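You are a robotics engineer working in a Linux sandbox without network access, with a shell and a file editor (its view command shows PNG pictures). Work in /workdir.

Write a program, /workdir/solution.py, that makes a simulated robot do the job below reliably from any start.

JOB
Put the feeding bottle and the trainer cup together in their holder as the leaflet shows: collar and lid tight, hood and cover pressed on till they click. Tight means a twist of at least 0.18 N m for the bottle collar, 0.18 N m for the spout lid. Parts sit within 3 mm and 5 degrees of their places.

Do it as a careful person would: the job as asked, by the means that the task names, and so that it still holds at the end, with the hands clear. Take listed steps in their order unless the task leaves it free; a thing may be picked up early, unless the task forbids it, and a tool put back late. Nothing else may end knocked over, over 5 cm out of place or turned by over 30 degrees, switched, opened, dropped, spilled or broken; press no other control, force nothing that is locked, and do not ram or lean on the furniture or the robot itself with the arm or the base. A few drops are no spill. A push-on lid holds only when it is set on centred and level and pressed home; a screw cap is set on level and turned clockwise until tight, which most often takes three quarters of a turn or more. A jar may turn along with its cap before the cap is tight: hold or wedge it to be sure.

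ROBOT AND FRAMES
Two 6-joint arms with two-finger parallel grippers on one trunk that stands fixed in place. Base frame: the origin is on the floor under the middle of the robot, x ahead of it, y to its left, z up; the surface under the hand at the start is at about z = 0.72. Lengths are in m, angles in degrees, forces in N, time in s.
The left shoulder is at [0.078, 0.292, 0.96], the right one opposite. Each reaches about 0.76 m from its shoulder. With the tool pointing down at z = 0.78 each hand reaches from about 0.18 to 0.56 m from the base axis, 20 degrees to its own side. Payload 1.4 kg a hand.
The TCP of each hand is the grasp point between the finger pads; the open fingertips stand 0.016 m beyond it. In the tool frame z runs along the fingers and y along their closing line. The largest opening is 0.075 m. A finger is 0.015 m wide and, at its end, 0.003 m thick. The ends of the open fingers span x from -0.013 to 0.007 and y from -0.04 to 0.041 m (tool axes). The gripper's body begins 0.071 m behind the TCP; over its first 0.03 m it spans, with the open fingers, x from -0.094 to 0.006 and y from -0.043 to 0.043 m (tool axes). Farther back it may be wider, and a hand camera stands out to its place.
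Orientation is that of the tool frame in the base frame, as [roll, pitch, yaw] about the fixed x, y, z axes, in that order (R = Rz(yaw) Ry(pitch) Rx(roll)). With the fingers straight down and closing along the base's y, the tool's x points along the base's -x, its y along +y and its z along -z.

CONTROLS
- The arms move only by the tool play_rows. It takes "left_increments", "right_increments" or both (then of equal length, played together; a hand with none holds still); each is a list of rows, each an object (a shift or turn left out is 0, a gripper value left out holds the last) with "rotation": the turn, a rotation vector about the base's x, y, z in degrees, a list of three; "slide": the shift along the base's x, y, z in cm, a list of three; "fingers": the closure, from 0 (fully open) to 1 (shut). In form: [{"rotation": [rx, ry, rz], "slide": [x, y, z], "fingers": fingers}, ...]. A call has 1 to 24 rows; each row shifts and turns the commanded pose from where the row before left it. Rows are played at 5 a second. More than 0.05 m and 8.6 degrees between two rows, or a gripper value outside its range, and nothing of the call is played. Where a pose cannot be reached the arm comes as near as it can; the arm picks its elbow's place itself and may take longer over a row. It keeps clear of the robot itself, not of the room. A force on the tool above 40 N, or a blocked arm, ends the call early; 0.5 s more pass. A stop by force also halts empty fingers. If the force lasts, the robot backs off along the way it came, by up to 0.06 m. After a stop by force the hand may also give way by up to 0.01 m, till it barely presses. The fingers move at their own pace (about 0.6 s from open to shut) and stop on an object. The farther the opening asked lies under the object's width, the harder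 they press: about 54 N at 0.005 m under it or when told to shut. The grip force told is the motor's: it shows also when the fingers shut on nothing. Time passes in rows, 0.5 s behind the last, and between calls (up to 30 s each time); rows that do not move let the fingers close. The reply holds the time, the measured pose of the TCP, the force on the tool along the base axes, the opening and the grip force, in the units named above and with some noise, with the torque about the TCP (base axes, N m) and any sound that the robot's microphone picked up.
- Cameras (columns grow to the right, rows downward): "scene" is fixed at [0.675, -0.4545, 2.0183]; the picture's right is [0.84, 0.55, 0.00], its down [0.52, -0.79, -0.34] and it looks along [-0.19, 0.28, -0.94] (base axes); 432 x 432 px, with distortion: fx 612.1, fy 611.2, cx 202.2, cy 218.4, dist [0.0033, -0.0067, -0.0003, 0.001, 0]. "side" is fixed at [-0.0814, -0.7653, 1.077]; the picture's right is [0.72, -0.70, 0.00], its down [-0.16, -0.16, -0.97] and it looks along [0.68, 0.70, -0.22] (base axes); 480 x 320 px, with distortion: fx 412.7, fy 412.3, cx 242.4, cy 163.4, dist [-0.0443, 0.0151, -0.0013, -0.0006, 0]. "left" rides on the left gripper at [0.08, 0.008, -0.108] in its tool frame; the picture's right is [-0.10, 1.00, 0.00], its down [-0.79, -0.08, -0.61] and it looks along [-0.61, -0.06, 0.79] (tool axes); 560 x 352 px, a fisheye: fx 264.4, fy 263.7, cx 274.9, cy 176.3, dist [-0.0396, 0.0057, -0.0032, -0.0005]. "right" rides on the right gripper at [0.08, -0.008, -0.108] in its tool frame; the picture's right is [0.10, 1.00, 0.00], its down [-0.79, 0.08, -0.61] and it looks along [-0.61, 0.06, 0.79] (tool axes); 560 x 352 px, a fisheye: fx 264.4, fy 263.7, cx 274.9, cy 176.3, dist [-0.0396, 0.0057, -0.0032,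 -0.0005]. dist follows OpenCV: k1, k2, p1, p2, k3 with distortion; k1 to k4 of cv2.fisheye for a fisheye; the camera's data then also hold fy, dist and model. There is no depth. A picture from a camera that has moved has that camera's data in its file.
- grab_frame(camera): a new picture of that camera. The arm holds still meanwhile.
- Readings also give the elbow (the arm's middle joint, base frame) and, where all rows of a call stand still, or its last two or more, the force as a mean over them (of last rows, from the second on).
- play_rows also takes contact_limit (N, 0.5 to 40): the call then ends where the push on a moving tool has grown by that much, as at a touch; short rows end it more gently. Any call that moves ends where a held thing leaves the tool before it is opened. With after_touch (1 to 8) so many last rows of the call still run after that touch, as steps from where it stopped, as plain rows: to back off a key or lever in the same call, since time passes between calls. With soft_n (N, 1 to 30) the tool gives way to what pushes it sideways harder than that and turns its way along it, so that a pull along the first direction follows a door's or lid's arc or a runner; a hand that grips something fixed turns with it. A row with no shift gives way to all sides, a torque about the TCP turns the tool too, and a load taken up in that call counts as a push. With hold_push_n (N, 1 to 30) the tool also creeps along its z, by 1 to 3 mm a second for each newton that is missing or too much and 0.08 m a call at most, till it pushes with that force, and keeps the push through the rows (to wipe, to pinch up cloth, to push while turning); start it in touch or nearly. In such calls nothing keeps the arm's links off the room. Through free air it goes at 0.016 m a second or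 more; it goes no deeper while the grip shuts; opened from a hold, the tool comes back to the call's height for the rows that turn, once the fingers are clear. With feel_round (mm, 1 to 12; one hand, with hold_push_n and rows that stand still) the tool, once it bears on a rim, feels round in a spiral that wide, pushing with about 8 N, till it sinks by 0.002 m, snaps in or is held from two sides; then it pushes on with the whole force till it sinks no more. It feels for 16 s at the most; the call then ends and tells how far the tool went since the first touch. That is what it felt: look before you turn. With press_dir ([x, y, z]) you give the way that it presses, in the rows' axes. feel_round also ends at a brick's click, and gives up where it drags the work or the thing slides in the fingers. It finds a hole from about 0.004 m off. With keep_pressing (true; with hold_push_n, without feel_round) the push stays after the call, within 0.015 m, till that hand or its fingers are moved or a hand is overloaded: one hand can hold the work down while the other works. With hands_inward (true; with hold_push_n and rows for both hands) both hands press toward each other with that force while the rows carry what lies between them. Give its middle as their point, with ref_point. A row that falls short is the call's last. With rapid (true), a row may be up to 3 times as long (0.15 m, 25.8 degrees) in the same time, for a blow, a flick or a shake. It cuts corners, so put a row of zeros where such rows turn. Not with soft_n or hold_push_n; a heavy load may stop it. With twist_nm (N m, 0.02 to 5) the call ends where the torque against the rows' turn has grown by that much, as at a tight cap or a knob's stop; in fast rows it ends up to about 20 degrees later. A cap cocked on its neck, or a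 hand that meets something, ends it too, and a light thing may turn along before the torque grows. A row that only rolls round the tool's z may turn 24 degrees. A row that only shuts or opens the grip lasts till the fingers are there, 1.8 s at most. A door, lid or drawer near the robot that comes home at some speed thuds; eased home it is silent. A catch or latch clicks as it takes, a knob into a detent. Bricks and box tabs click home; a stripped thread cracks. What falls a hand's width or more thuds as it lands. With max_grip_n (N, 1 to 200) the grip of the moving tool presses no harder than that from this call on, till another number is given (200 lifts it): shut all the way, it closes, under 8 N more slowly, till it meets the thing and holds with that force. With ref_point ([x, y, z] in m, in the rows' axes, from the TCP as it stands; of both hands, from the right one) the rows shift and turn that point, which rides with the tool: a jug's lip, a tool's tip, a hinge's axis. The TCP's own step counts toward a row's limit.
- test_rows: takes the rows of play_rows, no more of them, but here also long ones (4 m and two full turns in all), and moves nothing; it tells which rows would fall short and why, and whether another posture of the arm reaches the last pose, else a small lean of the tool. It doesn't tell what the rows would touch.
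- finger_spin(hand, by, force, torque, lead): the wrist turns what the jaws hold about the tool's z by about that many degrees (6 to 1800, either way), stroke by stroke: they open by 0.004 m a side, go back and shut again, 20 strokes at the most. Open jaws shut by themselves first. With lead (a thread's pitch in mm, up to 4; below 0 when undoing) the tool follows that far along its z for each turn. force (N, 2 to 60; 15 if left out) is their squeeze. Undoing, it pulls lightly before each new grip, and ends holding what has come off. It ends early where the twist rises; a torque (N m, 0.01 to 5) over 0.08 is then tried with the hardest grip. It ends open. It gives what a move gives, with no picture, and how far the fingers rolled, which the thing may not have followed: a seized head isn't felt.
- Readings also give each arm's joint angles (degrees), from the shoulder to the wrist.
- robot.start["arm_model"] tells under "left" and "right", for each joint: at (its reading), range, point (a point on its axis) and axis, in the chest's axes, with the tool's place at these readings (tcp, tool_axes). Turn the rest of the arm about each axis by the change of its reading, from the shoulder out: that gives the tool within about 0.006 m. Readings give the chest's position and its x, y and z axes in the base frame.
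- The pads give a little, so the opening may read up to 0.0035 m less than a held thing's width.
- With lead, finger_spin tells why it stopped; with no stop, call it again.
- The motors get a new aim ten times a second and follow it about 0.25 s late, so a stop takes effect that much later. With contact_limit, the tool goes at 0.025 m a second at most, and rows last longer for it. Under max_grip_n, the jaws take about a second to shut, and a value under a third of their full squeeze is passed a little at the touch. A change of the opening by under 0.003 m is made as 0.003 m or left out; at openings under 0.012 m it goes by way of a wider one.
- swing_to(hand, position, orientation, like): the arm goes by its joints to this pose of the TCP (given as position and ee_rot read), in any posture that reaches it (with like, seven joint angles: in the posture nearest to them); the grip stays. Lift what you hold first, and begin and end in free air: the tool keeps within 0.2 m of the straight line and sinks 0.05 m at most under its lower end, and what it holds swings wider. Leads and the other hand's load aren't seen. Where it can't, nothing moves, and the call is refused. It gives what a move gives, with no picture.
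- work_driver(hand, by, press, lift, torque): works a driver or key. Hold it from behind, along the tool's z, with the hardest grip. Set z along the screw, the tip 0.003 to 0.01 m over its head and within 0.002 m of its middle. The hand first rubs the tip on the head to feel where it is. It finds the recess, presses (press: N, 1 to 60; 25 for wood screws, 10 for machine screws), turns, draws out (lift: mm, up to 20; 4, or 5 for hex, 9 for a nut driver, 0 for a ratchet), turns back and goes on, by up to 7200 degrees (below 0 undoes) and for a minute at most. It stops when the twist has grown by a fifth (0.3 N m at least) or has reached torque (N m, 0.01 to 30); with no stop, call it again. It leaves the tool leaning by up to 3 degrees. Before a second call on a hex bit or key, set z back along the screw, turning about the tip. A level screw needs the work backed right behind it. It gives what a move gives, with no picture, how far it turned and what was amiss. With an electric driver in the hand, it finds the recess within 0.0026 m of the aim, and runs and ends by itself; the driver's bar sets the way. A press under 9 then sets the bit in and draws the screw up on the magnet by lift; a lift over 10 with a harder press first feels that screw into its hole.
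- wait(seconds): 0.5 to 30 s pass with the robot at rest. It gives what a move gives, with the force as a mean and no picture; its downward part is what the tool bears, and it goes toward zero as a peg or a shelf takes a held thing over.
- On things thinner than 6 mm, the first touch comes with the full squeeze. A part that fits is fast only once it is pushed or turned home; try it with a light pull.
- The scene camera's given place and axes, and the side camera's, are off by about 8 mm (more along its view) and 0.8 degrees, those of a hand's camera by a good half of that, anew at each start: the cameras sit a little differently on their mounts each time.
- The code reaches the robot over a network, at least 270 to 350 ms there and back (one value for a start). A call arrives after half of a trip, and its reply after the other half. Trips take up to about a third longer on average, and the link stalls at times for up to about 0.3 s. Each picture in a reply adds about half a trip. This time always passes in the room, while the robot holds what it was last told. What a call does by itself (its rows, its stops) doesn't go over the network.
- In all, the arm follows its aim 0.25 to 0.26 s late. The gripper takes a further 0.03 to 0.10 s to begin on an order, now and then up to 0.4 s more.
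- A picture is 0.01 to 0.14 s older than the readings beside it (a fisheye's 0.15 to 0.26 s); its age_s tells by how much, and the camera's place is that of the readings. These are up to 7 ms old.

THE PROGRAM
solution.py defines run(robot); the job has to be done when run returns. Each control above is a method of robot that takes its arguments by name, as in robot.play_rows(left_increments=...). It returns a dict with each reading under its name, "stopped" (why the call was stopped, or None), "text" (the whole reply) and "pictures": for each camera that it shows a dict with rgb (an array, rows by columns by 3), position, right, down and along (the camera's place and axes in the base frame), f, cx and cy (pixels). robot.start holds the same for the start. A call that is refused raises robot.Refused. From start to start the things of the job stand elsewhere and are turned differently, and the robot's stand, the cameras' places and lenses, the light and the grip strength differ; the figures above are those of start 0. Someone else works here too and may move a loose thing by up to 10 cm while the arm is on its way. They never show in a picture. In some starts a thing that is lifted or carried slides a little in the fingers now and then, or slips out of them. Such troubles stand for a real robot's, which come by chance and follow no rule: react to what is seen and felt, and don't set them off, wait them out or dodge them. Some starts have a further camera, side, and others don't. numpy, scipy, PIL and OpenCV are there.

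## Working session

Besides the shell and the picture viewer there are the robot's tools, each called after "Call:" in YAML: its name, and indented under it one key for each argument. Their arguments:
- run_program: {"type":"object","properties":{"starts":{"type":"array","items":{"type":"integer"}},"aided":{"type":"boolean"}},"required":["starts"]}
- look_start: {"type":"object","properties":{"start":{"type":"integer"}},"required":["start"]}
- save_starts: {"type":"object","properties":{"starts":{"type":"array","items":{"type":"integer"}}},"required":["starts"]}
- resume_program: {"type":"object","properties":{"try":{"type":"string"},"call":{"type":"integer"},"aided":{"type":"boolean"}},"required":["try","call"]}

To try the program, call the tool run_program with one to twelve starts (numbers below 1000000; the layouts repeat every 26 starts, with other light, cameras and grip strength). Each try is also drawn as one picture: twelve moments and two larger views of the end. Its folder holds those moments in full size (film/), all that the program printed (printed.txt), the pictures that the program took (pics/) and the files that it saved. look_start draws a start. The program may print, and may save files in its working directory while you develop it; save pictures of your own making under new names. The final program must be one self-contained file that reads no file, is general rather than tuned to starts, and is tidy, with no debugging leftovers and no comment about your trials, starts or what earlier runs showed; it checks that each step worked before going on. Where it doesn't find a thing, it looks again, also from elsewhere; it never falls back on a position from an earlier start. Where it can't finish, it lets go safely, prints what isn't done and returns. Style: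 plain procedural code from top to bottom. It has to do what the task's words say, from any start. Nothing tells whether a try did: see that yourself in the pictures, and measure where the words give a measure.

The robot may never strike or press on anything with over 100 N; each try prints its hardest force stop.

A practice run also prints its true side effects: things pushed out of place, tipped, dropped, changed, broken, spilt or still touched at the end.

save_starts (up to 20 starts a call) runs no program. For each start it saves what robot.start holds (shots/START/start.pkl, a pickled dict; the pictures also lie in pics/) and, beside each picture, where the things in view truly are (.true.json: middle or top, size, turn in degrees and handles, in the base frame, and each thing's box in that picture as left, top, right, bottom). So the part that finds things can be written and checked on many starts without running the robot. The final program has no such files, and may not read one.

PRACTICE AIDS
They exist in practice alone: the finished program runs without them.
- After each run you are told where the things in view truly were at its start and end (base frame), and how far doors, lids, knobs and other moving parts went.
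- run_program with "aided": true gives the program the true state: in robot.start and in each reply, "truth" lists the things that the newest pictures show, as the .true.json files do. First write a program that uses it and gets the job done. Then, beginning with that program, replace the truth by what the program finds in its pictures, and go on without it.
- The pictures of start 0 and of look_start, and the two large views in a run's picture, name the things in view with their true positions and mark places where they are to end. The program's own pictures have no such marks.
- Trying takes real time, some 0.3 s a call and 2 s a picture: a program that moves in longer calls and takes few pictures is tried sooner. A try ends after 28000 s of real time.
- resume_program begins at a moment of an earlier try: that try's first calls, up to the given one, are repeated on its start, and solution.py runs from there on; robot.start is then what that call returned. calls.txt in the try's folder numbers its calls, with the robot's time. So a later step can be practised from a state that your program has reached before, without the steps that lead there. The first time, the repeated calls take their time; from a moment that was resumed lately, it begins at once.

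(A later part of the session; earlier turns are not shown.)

```bash
cd /workdir; cat src/d_belief.py
```

```text
# ---------------------------------------------------------------- the arms' kinematics

JOINTS = [0, 1, 3, 4, 5, 6]
DOWN = np.diag([-1.0, 1.0, -1.0])
LEVER = np.array([1, 1, 1, 0.2, 0.2, 0.2])      # weighs a turn against a shift
ARMS = {}


def read_arm(start, hand):
    model, axes, chest = start["arm_model"][hand], np.array(start["chest axes"]).T, np.array(start["chest position"])
    u, _, v = np.linalg.svd(axes @ np.array(model["tool_axes"]).T)
    directions = unit(np.array(model["axis"])[JOINTS] @ axes.T)
    ARMS[hand] = dict(at=np.radians(model["at"])[JOINTS], range=np.radians(model["range"])[JOINTS], axes=directions,
                      skews=np.cross(np.eye(3), directions[:, None]), points=np.array(model["point"])[JOINTS] @ axes.T + chest,
                      tool=pose(axes @ model["tcp"] + chest, u @ v))


def forward(hand, angles):
    """The tool's pose, its Jacobian and the joints' places."""
    arm, T, points, axes = ARMS[hand], np.eye(4), [], []
    for point, axis, K, a in zip(arm["points"], arm["axes"], arm["skews"], angles - arm["at"]):
        points.append(T[:3, :3] @ point + T[:3, 3])
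        axes.append(T[:3, :3] @ axis)
        R = np.eye(3) + np.sin(a) * K + (1 - np.cos(a)) * K @ K
        T = T @ pose(point - R @ point, R)
    T, points, axes = T @ arm["tool"], np.array(points), np.array(axes)
    return T, np.vstack([np.cross(axes, T[:3, 3] - points).T, axes.T]), points


def joints_near(hand, target, angles, margin=0, rounds=3):
    """Joint angles that bring the tool to the target, this many degrees inside their limits and with the elbow well bent."""
    low, high = ARMS[hand]["range"].T + np.radians([[margin], [-margin]])
    low[2], weights = np.radians(10 + 4.5 * margin), LEVER ** 2
    for _ in range(rounds):
        T, J, _ = forward(hand, angles)
        miss, J = step_between(T, target), weights[:, None] * J
        if np.linalg.norm(LEVER * miss) < 2e-5:
            break
        for _ in range(4):
            change = np.linalg.solve(J.T @ J + 2e-6 * np.eye(6), J.T @ (weights * miss))
            blocked = (angles <= low) & (change < 0) | (angles >= high) & (change > 0)
            if not blocked.any():
                break
            J[:, blocked.argmax()] = 0
        angles = np.clip(angles + change * min(1, 0.6 / (abs(change).max() + 1e-9)), low, high)
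    return angles


# ---------------------------------------------------------------- what the program believes
# One Kalman filter holds each thing's pose, each camera's mount, and how far each hand truly is from its reading:
# the arm's "bend" (joint offsets, sag, a shift of the stand) and its "slack", which changes as it moves.

NOW = {}        # the robot and its latest readings
MEAN = {}       # poses (of a held thing and of a hand's camera: in the tool's frame) and the arms' error vectors
SLOT = {}       # where each entry of MEAN stands in the covariance
CARRIER = {}    # the hand that a part or a camera moves with
KNOWN = set()   # the things whose place is known
COV = np.zeros((160, 160))
SLACK = np.r_[[0.0008] * 3, np.radians([0.2] * 3)]


def spread(level, upward, lean, yaw):
    """Standard deviations of a pose from mm and degrees."""
    return np.r_[np.array([level, level, upward]) / 1000, np.radians([lean, lean, yaw])]


def believe(name, value, sigmas):
    if name not in SLOT:
        first = max((s.stop for s in SLOT.values()), default=0)
        SLOT[name] = slice(first, first + len(sigmas))
    MEAN[name] = value
    COV[SLOT[name], :] = COV[:, SLOT[name]] = 0
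    doubt(name, sigmas)


def doubt(name, sigmas):
    COV[SLOT[name], SLOT[name]] += np.diag(np.square(sigmas))


def shift_belief(origin, change):
    for name, value in origin.items():
        MEAN[name] = nudged(value, change[SLOT[name]]) if value.ndim == 2 else value + change[SLOT[name]]


def bend_slope(hand, angles):
    """How the tool's true pose departs from its reading with each of the arm's errors."""
    _, J, points = forward(hand, angles)
    masses = np.array([(points[1] + points[2]) / 2, (points[2] + points[3]) / 2, points[3], points[4], points[5]])
    weight_torque = [J[3:, j] @ np.cross(np.array([14, 10, 4, 4, 7])[j - 1:] @ (masses[j - 1:] - points[j]), -UP) for j in (1, 2, 3)]
    return np.c_[J, J[:, 1:4] * weight_torque, np.eye(6)]


def note(reply):
    """Takes in new readings."""
    NOW["reply"] = reply
    for hand in HANDS:
        read = pose(reply[hand + "_position"], Rotation.from_euler("xyz", reply[hand + "_ee_rot"], degrees=True).as_matrix())
        angles = joints_near(hand, read, np.radians(reply[hand + "_joint angles"])[JOINTS])
        if hand in NOW:
            moved = step_between(NOW[hand]["read"], read)
            keep = np.exp(-np.linalg.norm(moved[:3]) / 0.06 - np.linalg.norm(moved[3:]) / 0.5)
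            slack = SLOT[hand + " slack"]
            MEAN[hand + " slack"] = keep * MEAN[hand + " slack"]
            COV[slack, :] *= keep
            COV[:, slack] *= keep
            doubt(hand + " slack", SLACK * np.sqrt(1 - keep ** 2))
        state = NOW.setdefault(hand, dict(command=read))
        state.update(read=read, angles=angles, bend=bend_slope(hand, angles), opening=reply[hand + "_opening"])
    return reply


def tool_error(hand, bend):
    return bend @ MEAN[hand + " bend"] + MEAN[hand + " slack"]


def pose_of(name):
    """Where a thing, a camera or a hand's tool truly is."""
    if name in HANDS:
        return nudged(NOW[name]["read"], tool_error(name, NOW[name]["bend"]))
    return pose_of(CARRIER[name]) @ MEAN[name] if name in CARRIER else MEAN[name]


def pose_slope(name):
    """How that pose changes with the filter's state (6 rows)."""
    slope, frame = np.zeros((6, len(COV))), np.eye(4)
    if name in HANDS:
        slope[:, SLOT[name + " bend"]], slope[:, SLOT[name + " slack"]] = NOW[name]["bend"], np.eye(6)
        return slope
    if name in CARRIER:
        slope, frame = pose_slope(CARRIER[name]), pose_of(CARRIER[name])
        slope[:3] += np.cross(slope[3:].T, frame[:3, :3] @ MEAN[name][:3, 3]).T
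    slope[:, SLOT[name]] = np.kron(np.eye(2), frame[:3, :3])
    return slope


def attach(name, carrier, sigmas):
    """From now on the part moves with this hand or thing (None: with nothing)."""
    T, slope, frame = pose_of(name), pose_slope(name), pose_of(carrier) if carrier else np.eye(4)
    CARRIER.pop(name, None)
    MEAN[name] = inverse(frame) @ T
    if carrier:
        CARRIER[name] = carrier
        carried = pose_slope(name)
        carried[:, SLOT[name]] = 0
        slope -= carried
    change = np.eye(len(COV))
    change[SLOT[name]] = np.kron(np.eye(2), frame[:3, :3].T) @ slope
    COV[:] = change @ COV @ change.T
    doubt(name, sigmas)


def impose(name, slope, miss, sigmas):
    """Takes in what must hold for a part's pose on its carrier: slope @ its change = miss."""
    H = np.zeros((len(miss), len(COV)))
    H[:, SLOT[name]] = slope
    gain = COV @ H.T @ inverse(H @ COV @ H.T + np.diag(np.square(sigmas)))
    shift_belief(dict(MEAN), gain @ miss)
    COV[:] -= gain @ H @ COV


def centre_in_fingers(name):
    """A round part that is gripped stands midway between the fingers and square to their closing line."""
    centre, axis = MEAN[name][:3, 3], MEAN[name][:3, 2]
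    closing, to_pads = np.array([0.0, 1.0, 0.0]), axis * (axis @ (PADS - centre))
    slope = [np.r_[closing, np.cross(to_pads, closing)], np.r_[0, 0, 0, np.cross(axis, closing)]]
    impose(name, slope, -np.array([(centre + to_pads)[1], axis[1]]), [0.0005, np.radians(0.7)])


def loosen(name, slide, pivot):
    """A gripped part may have slid along the pads (mm) or pivoted about the closing line (degrees)."""
    closing = np.array([0.0, 1.0, 0.0])
    swing = np.radians(pivot) * np.r_[np.cross(closing, MEAN[name][:3, 3] - PADS), closing]
    COV[SLOT[name], SLOT[name]] += np.outer(swing, swing)
    doubt(name, np.r_[slide / 1000 * np.array([1, 0.1, 1]), np.radians([0.1, 0, 0.1])])


def start_belief(robot):
    for table in (NOW, MEAN, SLOT, CARRIER, KNOWN):
        table.clear()
    start = robot.start
    NOW["robot"] = robot
    for hand in HANDS:
        read_arm(start, hand)
        believe(hand + " bend", np.zeros(15), np.r_[np.radians([0.7, 1.5, 1.5, 2.5, 2.5, 2.5, 0.15, 0.2, 0.7]), spread(3, 3, 0.4, 0.4)])
        believe(hand + " slack", np.zeros(6), SLACK)
    note(start)
    for hand in HANDS:
        CARRIER[hand + " camera"] = hand
        believe(hand + " camera", inverse(NOW[hand]["read"]) @ camera_pose(start["pictures"][hand]), spread(4.5, 5.5, 0.35, 0.35))
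    believe("scene camera", camera_pose(start["pictures"]["scene"]), spread(8, 12, 0.7, 0.7))
    for name in SHAPES:
        believe(name, pose((0.48, 0, TRAY_TOP)), np.zeros(6))


def scene_things(camera):
    things = {name: (SHAPES[name], pose_of(name)) for name in SHAPES if name in KNOWN}
    if "teat" in things and CARRIER.get("teat") in HANDS:
        closing = MEAN["teat"][1, :3]
        squash = np.clip(1 - (NOW[CARRIER["teat"]]["opening"] + 0.0003) / 0.027, 0, 0.4)
        things["teat"] = (SHAPES["teat"], pose_of("teat") @ pose(rotation=np.eye(3) - squash * np.outer(closing, closing)))
    for hand in HANDS:
        things[hand] = (gripper_solids(NOW[hand]["opening"]) + (WRIST if hand != camera else []), pose_of(hand))
    return things


def take_picture(camera):
    return prepare(dict(NOW["robot"].grab_frame(camera=camera)["pictures"][camera], name=camera))


def measure(pic, wanted, reach, widest):
    """Seeks the wanted things' edge points in a picture. Returns for each its thing, how its pixel moves with the state,
    how far it was sought, where it was found and how strongly, how much it counts, and whether the colours fit."""
    camera = pic["name"] + " camera"
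    eye = pose_of(camera)
    edges = expected_edges(pic, eye, scene_things(pic["name"]), [name for name in wanted if name in SHAPES or name == pic["name"]])
    if len(edges["points"]) < 5:
        return None
    uv, normal, slope = edge_geometry(pic, eye, edges)
    J = -np.c_[slope, np.cross(edges["points"] - eye[:3, 3], slope)] @ pose_slope(camera)
    width, weight = np.zeros(len(uv)), np.zeros(len(uv))
    for name in np.unique(edges["name"]):
        rows, key = edges["name"] == name, (camera, name)
        J[rows] += np.c_[slope[rows], np.cross(edges["points"][rows] - pose_of(name)[:3, 3], slope[rows])] @ pose_slope(name)
        unsure = np.sqrt(((J[rows] @ COV) * J[rows]).sum(1).max())
        reach[key] = max(2, 0.6 * reach[key]) if key in reach else np.clip(2.5 * unsure + 1.5, 3.3, widest)
        width[rows], weight[rows] = reach[key], 1 / max(2, rows.sum() / 25)
    offset, strength, colour_fits = find_edges(pic, uv, normal, edges, width)
    sure = np.where(np.linalg.norm(edges["contrast"], axis=1) > 0.12, 1, 0.35)
    return edges["name"], J, width, offset, strength, sure, weight, colour_fits


def match(pics, wanted, first=0.0, widest=22):
    """Moves the belief till the wanted things' outlines lie on the pictures' edges.
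    Returns the information gained, and for each thing the share of its edge points that were found and their number."""
    origin, change = dict(MEAN), np.zeros(len(COV)) + first
    shift_belief(origin, change)
    reach, information, shares = {}, np.zeros_like(COV), {}
    for _ in range(9):
        measured = [rows for rows in (measure(pic, wanted, reach, widest) for pic in pics) if rows]
        if not measured:
            break
        names, J, width, left, strength, sure, weight, colour_fits = map(np.concatenate, zip(*measured))
        weight *= sure * np.clip((strength - 0.015) / 0.05, 0, 1) / (width / 5) ** 2
        offset = left + J @ change
        for scale in (0.8, 0.4, 0.25):
            robust = weight / (1 + (left / (scale * width)) ** 2)
            information = J.T @ (robust[:, None] * J)
            change = COV @ np.linalg.solve(np.eye(len(COV)) + information @ COV, J.T @ (robust * offset))
            left = offset - J @ change
        shift_belief(origin, change)
        found = (abs(left) < 0.9) & (strength > 0.03) | colour_fits
        shares = {name: (np.average(found, weights=sure * (names == name)), (names == name).sum()) for name in wanted if name in names}
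        if width.max() <= 2:
            break
    return information, shares


def fit(pics, wanted, first=0.0, widest=22):
    """Updates the belief from pictures. Returns those of the wanted things that they confirm, and those that they contradict."""
    origin, wanted, missed = dict(MEAN), sorted(wanted), set()
    for _ in range(3):
        information, shares = match(pics, wanted, first, widest)
        poor = {name for name, (share, _) in shares.items() if share < 0.4}
        missed |= {name for name in poor if shares[name][1] >= 30}
        if not poor:
            COV[:] = COV @ np.linalg.inv(np.eye(len(COV)) + information @ COV)
            COV[:] = (COV + COV.T) / 2
            return {name for name, (share, count) in shares.items() if share > 0.5 and count >= 20}, missed
        MEAN.update(origin)
        wanted = [name for name in wanted if name not in poor]
    return set(), missed


# ---------------------------------------------------------------- finding things

def find_fingers(hand, pictures):
    """Places a hand's camera on its mount by the open fingers, which stay dark through all pictures. True if they are found."""
    pic = prepare(dict(pictures[0], rgb=np.max([pic["rgb"] for pic in pictures], 0), name=hand))
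    camera, slot = pose_of(hand + " camera"), SLOT[hand + " camera"]
    uv, normal, slope = edge_geometry(pic, camera, expected_edges(pic, camera, scene_things(hand), [hand]))
    shifts = np.random.default_rng(0).normal(0, 0.005, (12000, 3))
    across = -shifts @ (slope @ pose_of(hand)[:3, :3]).T
    inside, outside = (pixels_at(pic["colours"], uv + normal * (across + side)[..., None]).mean(-1) for side in (-2.5, 2.5))
    first = np.zeros(len(COV))
    first[slot][:3] = shifts[np.clip(outside - inside - np.maximum(0, inside - 0.4), -0.2, 0.25).mean(1).argmax()]
    return hand in fit([pic], [hand], first, 5)[0]


def register(pic, name):
    """A rough search for the holder, or for the tray with it. Returns the change of the state that puts it there, and its score."""
    rim = np.array([(s * 0.11, y, 0, s, 0, 0) for s in (-1, 1) for y in np.linspace(-0.27, 0.27, 14)]
                   + [(x, s * 0.28, 0, 0, s, 0) for s in (-1, 1) for x in np.linspace(-0.1, 0.1, 8)])
    plate = np.array([(s * 0.037, y, 0.004, -s, 0, 0) for s in (-1, 1) for y in np.linspace(-0.08, 0.08, 7)]
                     + [(x, s * 0.09, 0.004, 0, -s, 0) for s in (-1, 1) for x in (-0.025, 0, 0.025)])
    middle, rim_weight = (HOLDER_ON_TRAY, 0.5) if name == "tray" else ((0, 0, 0), 0)
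    borders = np.r_[rim, plate + np.r_[middle, 0, 0, 0]]
    points = np.r_[borders[:, :3] + 0.012 * borders[:, 3:], borders[:, :3] - 0.012 * borders[:, 3:], [np.add(middle, (0, -0.052, 0.01))]]
    features = cv2.GaussianBlur(np.dstack([np.minimum(pic["colours"].min(2), 0.8), likeness(pic["colours"], GREEN)]), (0, 0), 2.5)
    camera, seen_from, T = pose_of(pic["name"] + " camera"), pose_slope(pic["name"] + " camera"), pose_of(name)
    slope = pose_slope(name) - seen_from
    slope[:3] -= np.cross(seen_from[3:].T, T[:3, 3] - camera[:3, 3]).T
    prior = slope @ COV @ slope.T + 1e-12 * np.eye(6)
    random = np.random.default_rng(0)
    steps = random.multivariate_normal(np.zeros(6), 1.5 * prior, 12000)
    for keep in (60, 40, 30, 20, 1):
        placed = np.einsum("sij,nj->sni", turn(steps[:, 3:]) @ T[:3, :3], points) + T[:3, 3] + steps[:, None, :3]
        uv = project(pic, apply(inverse(camera), placed))
        values = pixels_at(features, uv) * in_picture(pic, uv)[..., None]
        n = len(borders)
        both = in_picture(pic, uv[:, :n]) & in_picture(pic, uv[:, n:-1])
        contrast = np.clip((values[:, :n, 0] - values[:, n:-1, 0]) / 0.3, -0.5, 1) * both
        score = rim_weight * contrast[:, :len(rim)].mean(1) + 0.35 * contrast[:, len(rim):].mean(1) + 0.15 * values[:, -1, 1]
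        best = steps[np.argsort(-score)[:keep]]
        jitter = random.multivariate_normal(np.zeros(6), prior, 2000) * random.uniform(0.02, 0.35, (2000, 1))
        steps = np.r_[best, best[random.integers(keep, size=2000)] + jitter]
    return COV @ slope.T @ np.linalg.solve(prior, best[0]), score.max()


def ground_at(points):
    """The height of the tray or the table under these points."""
    return np.where((abs(apply(inverse(pose_of("tray")), points)[..., :2]) < (0.11, 0.28)).all(-1), TRAY_TOP, TABLE)


def rest_pose(name, lean):
    """A part as it stands or lies at the origin, tipped about the x axis by this many degrees."""
    R = turn(np.radians([lean, 0, 0]))
    surface = SURFACE[name] @ R.T
    return pose((0, -surface[:, 1].mean() * (lean > 0), -surface[:, 2].min() if lean or name == "ring" else 0), R)


def silhouette(solid, T, eye, depth):
    """Thirty points just inside the outline of a solid placed at T, followed by thirty just outside."""
    eye = apply(inverse(T), eye)
    rows = outline(solid, eye, 0.004)
    across = unit(np.cross(rows[:, :3] - eye, rows[:, 3:6]))
    across *= np.sign((across * rows[:, 6:9]).sum(1))[:, None] * depth
    rim = np.flatnonzero(~np.isfinite(ray_hits(solid, eye, unit(rows[:, :3] + across - eye))))
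    chosen = rim[np.linspace(0, len(rim) - 1, 30).astype(int)]
    return apply(T, np.r_[rows[chosen, :3] - across[chosen], rows[chosen, :3] + across[chosen]])


def likely_poses(pic, name, lean):
    """Poses on a grid round the tray in which the outline and colour of a part with this lean suit the picture best."""
    camera, solid = pose_of(pic["name"] + " camera"), SHAPES[name][0]
    xs, ys = np.arange(-0.25, 0.13, 0.004), np.arange(-0.42, 0.42, 0.004)
    places = apply(pose_of("tray"), np.stack(np.meshgrid(xs, ys, [0], indexing="ij"), -1).reshape(-1, 3))
    places[:, 2] = ground_at(places)
    if name == "ring" and not lean:
        places[np.linalg.norm(places - apply(pose_of("tray"), RING_POST), axis=1) < 0.012, 2] += RING_POST_LIFT
    rests = [pose(rotation=yaw_turn(heading)) @ rest_pose(name, lean) for heading in (range(0, 360, 12) if lean % 180 else [0])]
    to_eye = camera[:3, 3] - places
    distance, bearings = np.hypot(to_eye[:, 0], to_eye[:, 1]), turn(np.arctan2(to_eye[:, 1], to_eye[:, 0])[:, None] * UP)
    neutral, score = np.ptp(solid["colour"]) < 0.1, np.zeros((len(places), len(rests)))
    features = np.dstack([likeness(pic["colours"], solid["colour"]), pic["colours"].mean(2)])
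    middles = project(pic, apply(inverse(camera), places + 0.02 * UP))
    visible = in_picture(pic, middles) & (distance < 0.35) & (pixels_at(maximum_filter(features[..., 0], 90), middles) > 0.5)
    for band in np.unique(np.round(distance[visible] / 0.05)):
        cells = np.flatnonzero(visible & (np.round(distance / 0.05) == band))
        eye = np.array([distance[cells].mean(), 0, to_eye[cells, 2].mean()])
        for column, rest in enumerate(rests):
            points = silhouette(solid, rest, eye, 0.0015 if name == "ring" else 0.0028)
            uv = project(pic, apply(inverse(camera), points @ bearings[cells].transpose(0, 2, 1) + places[cells, None]))
            inside, outside = np.split(pixels_at(features, uv), 2, axis=1)
            drop = inside - outside
            evidence = inside[..., 0] * np.clip(abs(drop[..., 1]) / 0.12, 0, 1) if neutral else drop[..., 0]
            score[cells, column] = (evidence * in_picture(pic, uv[:, :30])).mean(1)
    peak = score == maximum_filter(score.reshape(len(xs), len(ys), -1), (7, 7, 3), mode="wrap").reshape(score.shape)
    best = sorted(np.argwhere(peak & (score > 0.25)), key=lambda at: -score[tuple(at)])[:8 if lean % 180 else 4]
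    return [pose(places[cell], bearings[cell]) @ rests[column] for cell, column in best]


def handle_yaw(pic, place):
    """The direction in which the ring's handles show."""
    yaws = np.arange(-90, 90, 3)
    points = [(s * x / 1000, 0, z / 1000) for x, z in [(31, 3)] + HANDLE for s in (-1, 1)]
    uv = project(pic, apply(inverse(pose_of(pic["name"] + " camera")), np.array([apply(pose(place, yaw_turn(a)), points) for a in yaws])))
    return yaws[gaussian_filter1d(pixels_at(likeness(pic["colours"], ORANGE), uv).mean(1), 1, mode="wrap").argmax()]


def best_fit(pics, name, starts, sigmas):
    """Matches a part to the pictures from each of these poses. Returns how well it fits from each, and where it ends."""
    origin, before, known, trials = dict(MEAN), COV.copy(), set(KNOWN), []
    KNOWN.add(name)
    for T in starts:
        believe(name, T, sigmas)
        share, count = match(pics, [name])[1].get(name, (0, 0))
        trials.append((share * min(1, count / 30), MEAN[name]))
        MEAN.update(origin)
    COV[:] = before
    KNOWN.intersection_update(known)
    return trials


def forget(name):
    attach(name, None, np.zeros(6))
    KNOWN.discard(name)


def search(pic, name, leans=(0,), perches=()):
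    """Looks in a picture for a part that rests anywhere with one of these leans, or is near one of these poses. True if it is found."""
    forget(name)
    sigmas = spread(2, 3, 4, 5)
    trials = [(share - 0.15, T, sigmas) for share, T in best_fit([pic], name, perches, sigmas)]
    for lean in leans:
        sigmas = spread(4, 3, 6, 7) if lean % 180 else spread(3, 2, 3, 4) if name == "ring" else spread(3, 1, 0.5, 0)
        starts = []
        for T in likely_poses(pic, name, lean):
            taken = any(level_distance(pose_of(other), T) < 0.035 for other in loose_parts())
            if not taken and (lean or (abs(apply(inverse(pose_of("holder")), T[:3, 3])[:2]) > (0.045, 0.1)).any()):
                starts.append(pose(T[:3, 3], yaw_turn(handle_yaw(pic, T[:3, 3]))) if name == "ring" and not lean else T)
        trials += [(share - 0.08 * (lean > 0), T, sigmas) for share, T in best_fit([pic], name, starts, sigmas)]
    share, found, sigmas = max(trials, key=lambda trial: trial[0], default=(0, None, None))
    if share > 0.55:
        believe(name, found, sigmas)
        KNOWN.add(name)
    return name in KNOWN


def follow_slide(pics, name):
    """Tries whether a held part has swung round or slid down in the fingers, and keeps what suits the pictures best."""
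    down, sigmas = -pose_of(CARRIER[name])[2, :3] * (1, 0, 1), np.r_[0.0015, 0.0004, 0.0015, np.radians([0.5, 2, 0.5])]
    trials = []
    for slides, angles in (((0,), (0, -5, 5)), ((-4, 4, 8, 13, 18, 24), (0,)), ((0, 6, 12, 18), (-22, -11, 11, 22))):
        starts = [pose(PADS, turn(np.radians([0, angle, 0]))) @ pose(slide / 1000 * down - PADS) @ MEAN[name] for slide in slides for angle in angles]
        for share, T in best_fit(pics, name, starts, sigmas):
            change = np.linalg.norm(step_between(MEAN[name], T) / sigmas)
            trials.append((share - 0.035 * np.sqrt(change), change, T))
        score, change, found = max(trials, key=lambda trial: trial[0])
        if score > 0.62:
            break
    if change > 1.5 and score > 0.45:
        if change > 4: print('NOTE slide', name, len(pics), '%.2f %.2f' % (trials[0][0], score), step_between(MEAN[name], found) * [1e3, 1e3, 1e3, 57, 57, 57])
        believe(name, found, sigmas)


def find_tray(pic):
    """Places the camera of this picture by the tray and its holder. True if they are found."""
    if "tray" not in KNOWN:
        believe("tray", pose((0.48, 0, TRAY_TOP)), spread(90, 0, 0, 15))
    origin, before, known = dict(MEAN), COV.copy(), set(KNOWN)
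    first, score = register(pic, "tray")
    if "tray" not in KNOWN:
        shift_belief(origin, first)
        believe("tray", MEAN["tray"], spread(20, 0, 0, 3))
        believe("holder", MEAN["tray"] @ pose(HOLDER_ON_TRAY), spread(20, 0, 0, 3))
        KNOWN.update(("tray", "holder"))
        first = 0.0
    if score > 0.35 and {"tray", "holder"} <= fit([pic], KNOWN | set(HANDS), first, 12)[0]:
        return True
    MEAN.update(origin)
    COV[:] = before
    KNOWN.intersection_update(known)
    return False


def find_holder(pic):
    """Finds the holder again if it has been moved."""
    last, before, sigmas = MEAN["holder"], COV.copy(), spread(5, 0.5, 0.1, 4)
    believe("holder", last, spread(50, 0, 0, 20))
    moved = nudged(last, register(pic, "holder")[0][SLOT["holder"]])
    COV[:] = before
    (unmoved, _), (share, found) = best_fit([pic], "holder", [last, moved], sigmas)
    if share > max(0.6, unmoved + 0.2):
        print('NOTE holder', unmoved, share, step_between(last, found))
        believe("holder", found, sigmas)


def loose_parts():
    return {name for name in PARTS if name in KNOWN and name not in CARRIER}


def look(*hands):
    """Takes a picture with each of these hands' cameras and learns from them. Returns the things that they confirm."""
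    pics = [take_picture(hand) for hand in hands]
    held = {name for name in KNOWN if CARRIER.get(name) in HANDS}
    for name in KNOWN - held:
        doubt(name, spread(0.2 if name in PARTS else 0.02, 0.02, 0.01, 0.01))
    if "ring" in KNOWN and COV[SLOT["ring"], SLOT["ring"]][5, 5] > 0.1:
        ring, sigmas = pose_of("ring"), np.sqrt(np.diag(COV)[SLOT["ring"]])
        change = wrapped(handle_yaw(pics[0], ring[:3, 3]) - yaw_of(ring), 180)
        believe("ring", MEAN["ring"] @ pose(rotation=yaw_turn(change)), np.r_[sigmas[:5], np.radians(4)])
    confirmed, missed = fit(pics, KNOWN - held | set(hands))
    if "holder" in missed:
        find_holder(pics[0])
    for name in held:
        follow_slide(pics, name)
        loosen(name, 0.4, 0.8)
        confirmed |= fit(pics, [name])[0]
    for name in sorted(missed & loose_parts()):
        last = MEAN[name]
        if level_distance(last, pose_of(hands[0] + " camera")) < 0.3 and not search(pics[0], name, LEANS[name]):
            believe(name, last, spread(2, 1, 1, 3))
            KNOWN.add(name)
    return confirmed
```

```bash
cd /workdir; cat src/e_motion.py
```

```text
# ---------------------------------------------------------------- moving the hands

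FULL_OPENING = 0.075
FINGERTIP = np.array([0.004, 0.0, 0.016])
DEAD_BAND = np.radians([0.15, 0.8, 0.5, 0.38, 0.35, 0.34])      # how far a joint's command leads before the joint moves
STIFFNESS = np.array([80.0, 80.0, 80.0, 10.0, 10.0, 10.0])       # N m for each radian
POSTURE = np.radians([10, 35, 85, 35, 90, 0])
SIDE = dict(left=1, right=-1)
OTHER = dict(left="right", right="left")


class Trouble(Exception):
    """A step did not work."""


def play(hand, commands, opening=None, **options):
    """Plays rows that lead through the commanded poses. If the grip goes slack they end early: the next look shows why."""
    state, rows = NOW[hand], []
    for before, after in zip([state["command"]] + commands, commands):
        step = step_between(before, after)
        count = int(max(np.linalg.norm(step[:3]) / 0.045, np.linalg.norm(step[3:]) / np.radians(8))) + 1
        rows += [dict(slide=(100 * step[:3] / count).tolist(), rotation=np.degrees(step[3:] / count).tolist()) for _ in range(count)]
    if opening is not None:
        rows[0]["fingers"] = float(np.clip(1 - opening / FULL_OPENING, 0, 1))
    for first in range(0, len(rows), 24):
        reply = note(NOW["robot"].play_rows(**{hand + "_increments": rows[first:first + 24]}, **options))
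        if reply["stopped"] or "reach" in reply["text"]:
            state["command"] = state["read"]
            if "left the tool" in str(reply["stopped"]):
                return reply
            raise Trouble(f"the {hand} hand was stopped: {reply['stopped'] or 'out of reach'}")
    state["command"] = commands[-1]
    return reply


def reading_for(hand, T, angles):
    """What the tool reads when it is truly at T, in about this posture."""
    return nudged(T, -tool_error(hand, bend_slope(hand, angles)))


def pose_with(hand, angles):
    """Where the tool truly is at these joint angles."""
    return nudged(forward(hand, angles)[0], tool_error(hand, bend_slope(hand, angles)))


def joints_for(hand, T, angles=POSTURE, margin=4):
    """The joint angles with which the tool is truly at T, or as near as it comes."""
    for _ in range(2):
        angles = joints_near(hand, reading_for(hand, T, angles), angles, margin, 8)
    return angles


def lead_of(hand):
    """How far each joint's command is ahead of the joint."""
    return joints_near(hand, NOW[hand]["command"], NOW[hand]["angles"], rounds=6) - NOW[hand]["angles"]


def strain_for(hand, angles, push):
    """How far the soft joints' commands must lie beyond the joints for this downward push (N)."""
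    return -push * forward(hand, angles)[1][2] / STIFFNESS


def follow(hand, path, push=0.0, **options):
    """Leads the tool through true poses. Each joint's command runs ahead by what its friction and the push take."""
    angles, lead, commands = NOW[hand]["angles"], np.clip(lead_of(hand), -DEAD_BAND, DEAD_BAND), []
    for T, force in zip(path, np.broadcast_to(push, len(path))):
        goal = joints_for(hand, T, angles)
        angles, lead = goal, np.clip(lead + 4 * (goal - angles), -DEAD_BAND, DEAD_BAND)
        commands.append(forward(hand, angles + lead + strain_for(hand, angles, force))[0])
    return play(hand, commands, **options)


def ease_off(hand):
    """Takes all push off the tool, which stays where it is."""
    step = step_between(NOW[hand]["command"], NOW[hand]["read"])
    play(hand, [nudged(NOW[hand]["command"], share * step) for share in (0.25, 0.5, 0.75, 1)])


def distance(A, B):
    return np.linalg.norm(LEVER * step_between(A, B))


def line_to(hand, target, pace=0.025):
    here = pose_of(hand)
    step = step_between(here, target)
    count = int(max(np.linalg.norm(step[:3]) / pace, np.linalg.norm(step[3:]) / np.radians(5))) + 1
    return [nudged(here, share * step) for share in np.arange(1, count + 1) / count]


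def glide(hand, target, pace=0.025):
    """One straight move to a true pose of the tool."""
    return follow(hand, line_to(hand, target, pace))


def sweep(hand, path, opening=None):
    """A move through free air. What the joints fall short of its end shows where their commands truly are."""
    follow(hand, path, opening=opening)
    angles = NOW[hand]["angles"]
    short = joints_for(hand, path[-1], angles) - angles
    NOW[hand]["command"] = forward(hand, angles + lead_of(hand) - np.clip(0.5 * short, -0.5 * DEAD_BAND, 0.5 * DEAD_BAND))[0]


def settle(hand, target, tolerance=0.001, tries=4):
    """Moves and corrects till the tool is at the target, more exactly sideways than in height."""
    for _ in range(tries):
        miss = step_between(pose_of(hand), target)
        if np.linalg.norm(miss[:3] * (1, 1, 0.5)) < tolerance and np.linalg.norm(miss[3:]) < 20 * tolerance:
            return
        sweep(hand, line_to(hand, target, 0.006))
    if np.linalg.norm(pose_of(hand)[:3, 3] - target[:3, 3]) > 0.008:
        raise Trouble(f"the {hand} hand does not get to its place")


def set_fingers(hand, opening, force=200):
    return play(hand, [NOW[hand]["command"]] * 3, opening, max_grip_n=force)


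def tool_pose(tip, yaw, tilt):
    """The tool with its fingertips at a point, tilted away from the robot's side and turned about the vertical."""
    R = yaw_turn(yaw) @ turn(np.radians([0, -tilt, 0])) @ DOWN
    return pose(tip - R @ FINGERTIP, R)


def tool_yaw(T):
    return np.degrees(np.arctan2(-T[0, 1], T[1, 1]))


def tilt_of(T):
    return np.degrees(np.arctan2(-T[2, 0], -T[2, 2]))


def swung(T, centre, degrees):
    """T turned about the vertical through the centre."""
    return pose(centre, yaw_turn(degrees)) @ pose(-centre) @ T


def bearing_from(hand, point):
    return np.degrees(np.arctan2(*(point - ARMS[hand]["points"][0])[1::-1]))


def reachable(hand, T, push=0.0, margin=7):
    """Whether the arm can take its tool to this true pose, and push down there without its command running too far ahead."""
    angles = joints_for(hand, T, margin=margin)
    low, high = ARMS[hand]["range"].T + np.radians([[3], [-3]])
    strained = angles + strain_for(hand, angles, push)
    ahead = np.linalg.norm(forward(hand, strained)[0][:3, 3] - forward(hand, angles)[0][:3, 3])
    return distance(pose_with(hand, angles), T) < 0.0015 and (low < strained).all() and (strained < high).all() and ahead < 0.135


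def carried_by(carrier):
    return [name for name in PARTS if name in KNOWN and CARRIER.get(name) == carrier]


def with_load(name):
    """The thing and all that moves with it."""
    return [name] + [part for load in carried_by(name) for part in with_load(load)]


def obstacles(hand, ignored=()):
    """Points on all that the hand must keep clear of: things, the tray's posts and rim, the leaflet and the other hand."""
    names = KNOWN - set(ignored) - set(with_load(hand)) - {"tray"}
    points = [apply(pose_of(name), SURFACE[name]) for name in sorted(names)]
    if OTHER[hand] not in ignored:
        points.append(apply(pose_of(OTHER[hand]), surface_points(gripper_solids(NOW[OTHER[hand]]["opening"]) + WRIST)))
    if "tray" in KNOWN:
        points.append(apply(pose_of("tray"), np.r_[TRAY_RELIEF, LEAFLET]))
    return np.vstack(points)


def hand_solids(hand, opening=None):
    """The convex solids of a hand and of what it holds."""
    solids = gripper_solids(NOW[hand]["opening"] if opening is None else opening) + WRIST
    return solids + [block(1000 * apply(MEAN[name], SURFACE[name]), DARK) for name in carried_by(hand)]


def clearance(solids, T, points, floor=TRAY_TOP):
    """About the least distance between the solids, placed at T, and the points or the floor."""
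    local = apply(inverse(T), points[np.linalg.norm(points - T[:3, 3], axis=1) < 0.3])
    gaps = [apply(T, solid["corners"])[:, 2].min() - floor for solid in solids]
    for solid in solids:
        near = local[((local > solid["corners"].min(0) - 0.04) & (local < solid["corners"].max(0) + 0.04)).all(1)]
        gaps.append((near @ solid["planes"][:, :3].T + solid["planes"][:, 3]).max(1).min(initial=0.04))
    return min(gaps)


def travel(hand, target, opening=None):
    """Up, across at the lowest height that clears everything, and down to the target."""
    here, target = pose_of(hand), pose_with(hand, joints_for(hand, target))
    solids, points = hand_solids(hand), obstacles(hand)
    lowest = min(here[2, 3], target[2, 3]) if KNOWN >= set(PARTS) else TRAY_TOP + 0.17
    for height in np.arange(lowest, 1.02, 0.012):
        first, last = (joints_for(hand, raised(T, max(0, height - T[2, 3]))) for T in (here, target))
        rows = int(max(distance(pose_with(hand, first), pose_with(hand, last)) / 0.025, abs(last - first).max() / np.radians(6))) + 1
        path = [pose_with(hand, angles) for angles in np.linspace(first, last, 2 * rows + 1)]
        if all(clearance(solids, T, points) > 0.018 for T in path):
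            break
    for leg, (goal, nearness) in enumerate(((path[0], 0.004), (path[-1], 0.008), (target, 0.004))):
        for attempt in range(3):
            miss = step_between(pose_of(hand), goal)
            if np.linalg.norm(miss[:3]) < nearness and np.linalg.norm(miss[3:]) < 0.05:
                break
            sweep(hand, path[2::2] if (leg, attempt) == (1, 0) else line_to(hand, goal), opening if leg else None)
    if distance(pose_of(hand), target) > 0.025:
        raise Trouble(f"the {hand} hand does not get to its place")


def park(hand):
    """Takes the hand out of the way."""
    middle = pose_of("holder")[1, 3] if "holder" in KNOWN else 0.07 * SIDE[hand]
    target = tool_pose(np.array([0.33, middle + 0.35 * SIDE[hand], 0.94]), -42 * SIDE[hand], 22)
    if distance(pose_of(hand), target) > 0.025:
        travel(hand, target, FULL_OPENING)


def watch(hand, point, sinking):
    """Brings the idle hand to where its camera sees the point from the side, clear of the other hand as that sinks."""
    worker, solids, eye = OTHER[hand], hand_solids(hand, FULL_OPENING), MEAN[hand + " camera"][:3, 3]
    points = obstacles(hand)
    points = np.r_[points + 0.03 * UP, points, points - sinking * UP]
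    floor = TRAY_TOP + max([0.03] + [height_of(name) - 0.015 for name in loose_parts()])
    screens = placed_solids({name: (SHAPES[name], pose_of(name)) for name in KNOWN if np.linalg.norm(pose_of(name)[:2, 3] - point[:2]) > 0.03})
    apart = {yaw: abs(yaw - tool_yaw(pose_of(worker))) for yaw in -SIDE[hand] * np.arange(15, 96, 10)}
    views = [(abs(apart[yaw] - 75) / 25 + 20 * far + abs(tilt - 35) / 60, yaw, tilt, far)
             for yaw in apart if apart[yaw] > 38 for tilt in (20, 35, 48) for far in (0.22, 0.25, 0.28, 0.31, 0.35, 0.4)]
    for _, yaw, tilt, far in sorted(views):
        R, sight = tool_pose(point, yaw, tilt)[:3, :3], unit(FINGERTIP - eye)
        T = pose(point - R @ (eye + far * sight), R)
        rays = unit(point + np.array([[-0.025], [0], [0.025]]) * R[:, 1] - apply(T, eye))
        if cast(screens, apply(T, eye), rays).min() > far and clearance(solids, T, points, floor) > 0.028 and reachable(hand, T):
            return travel(hand, T, FULL_OPENING)
```

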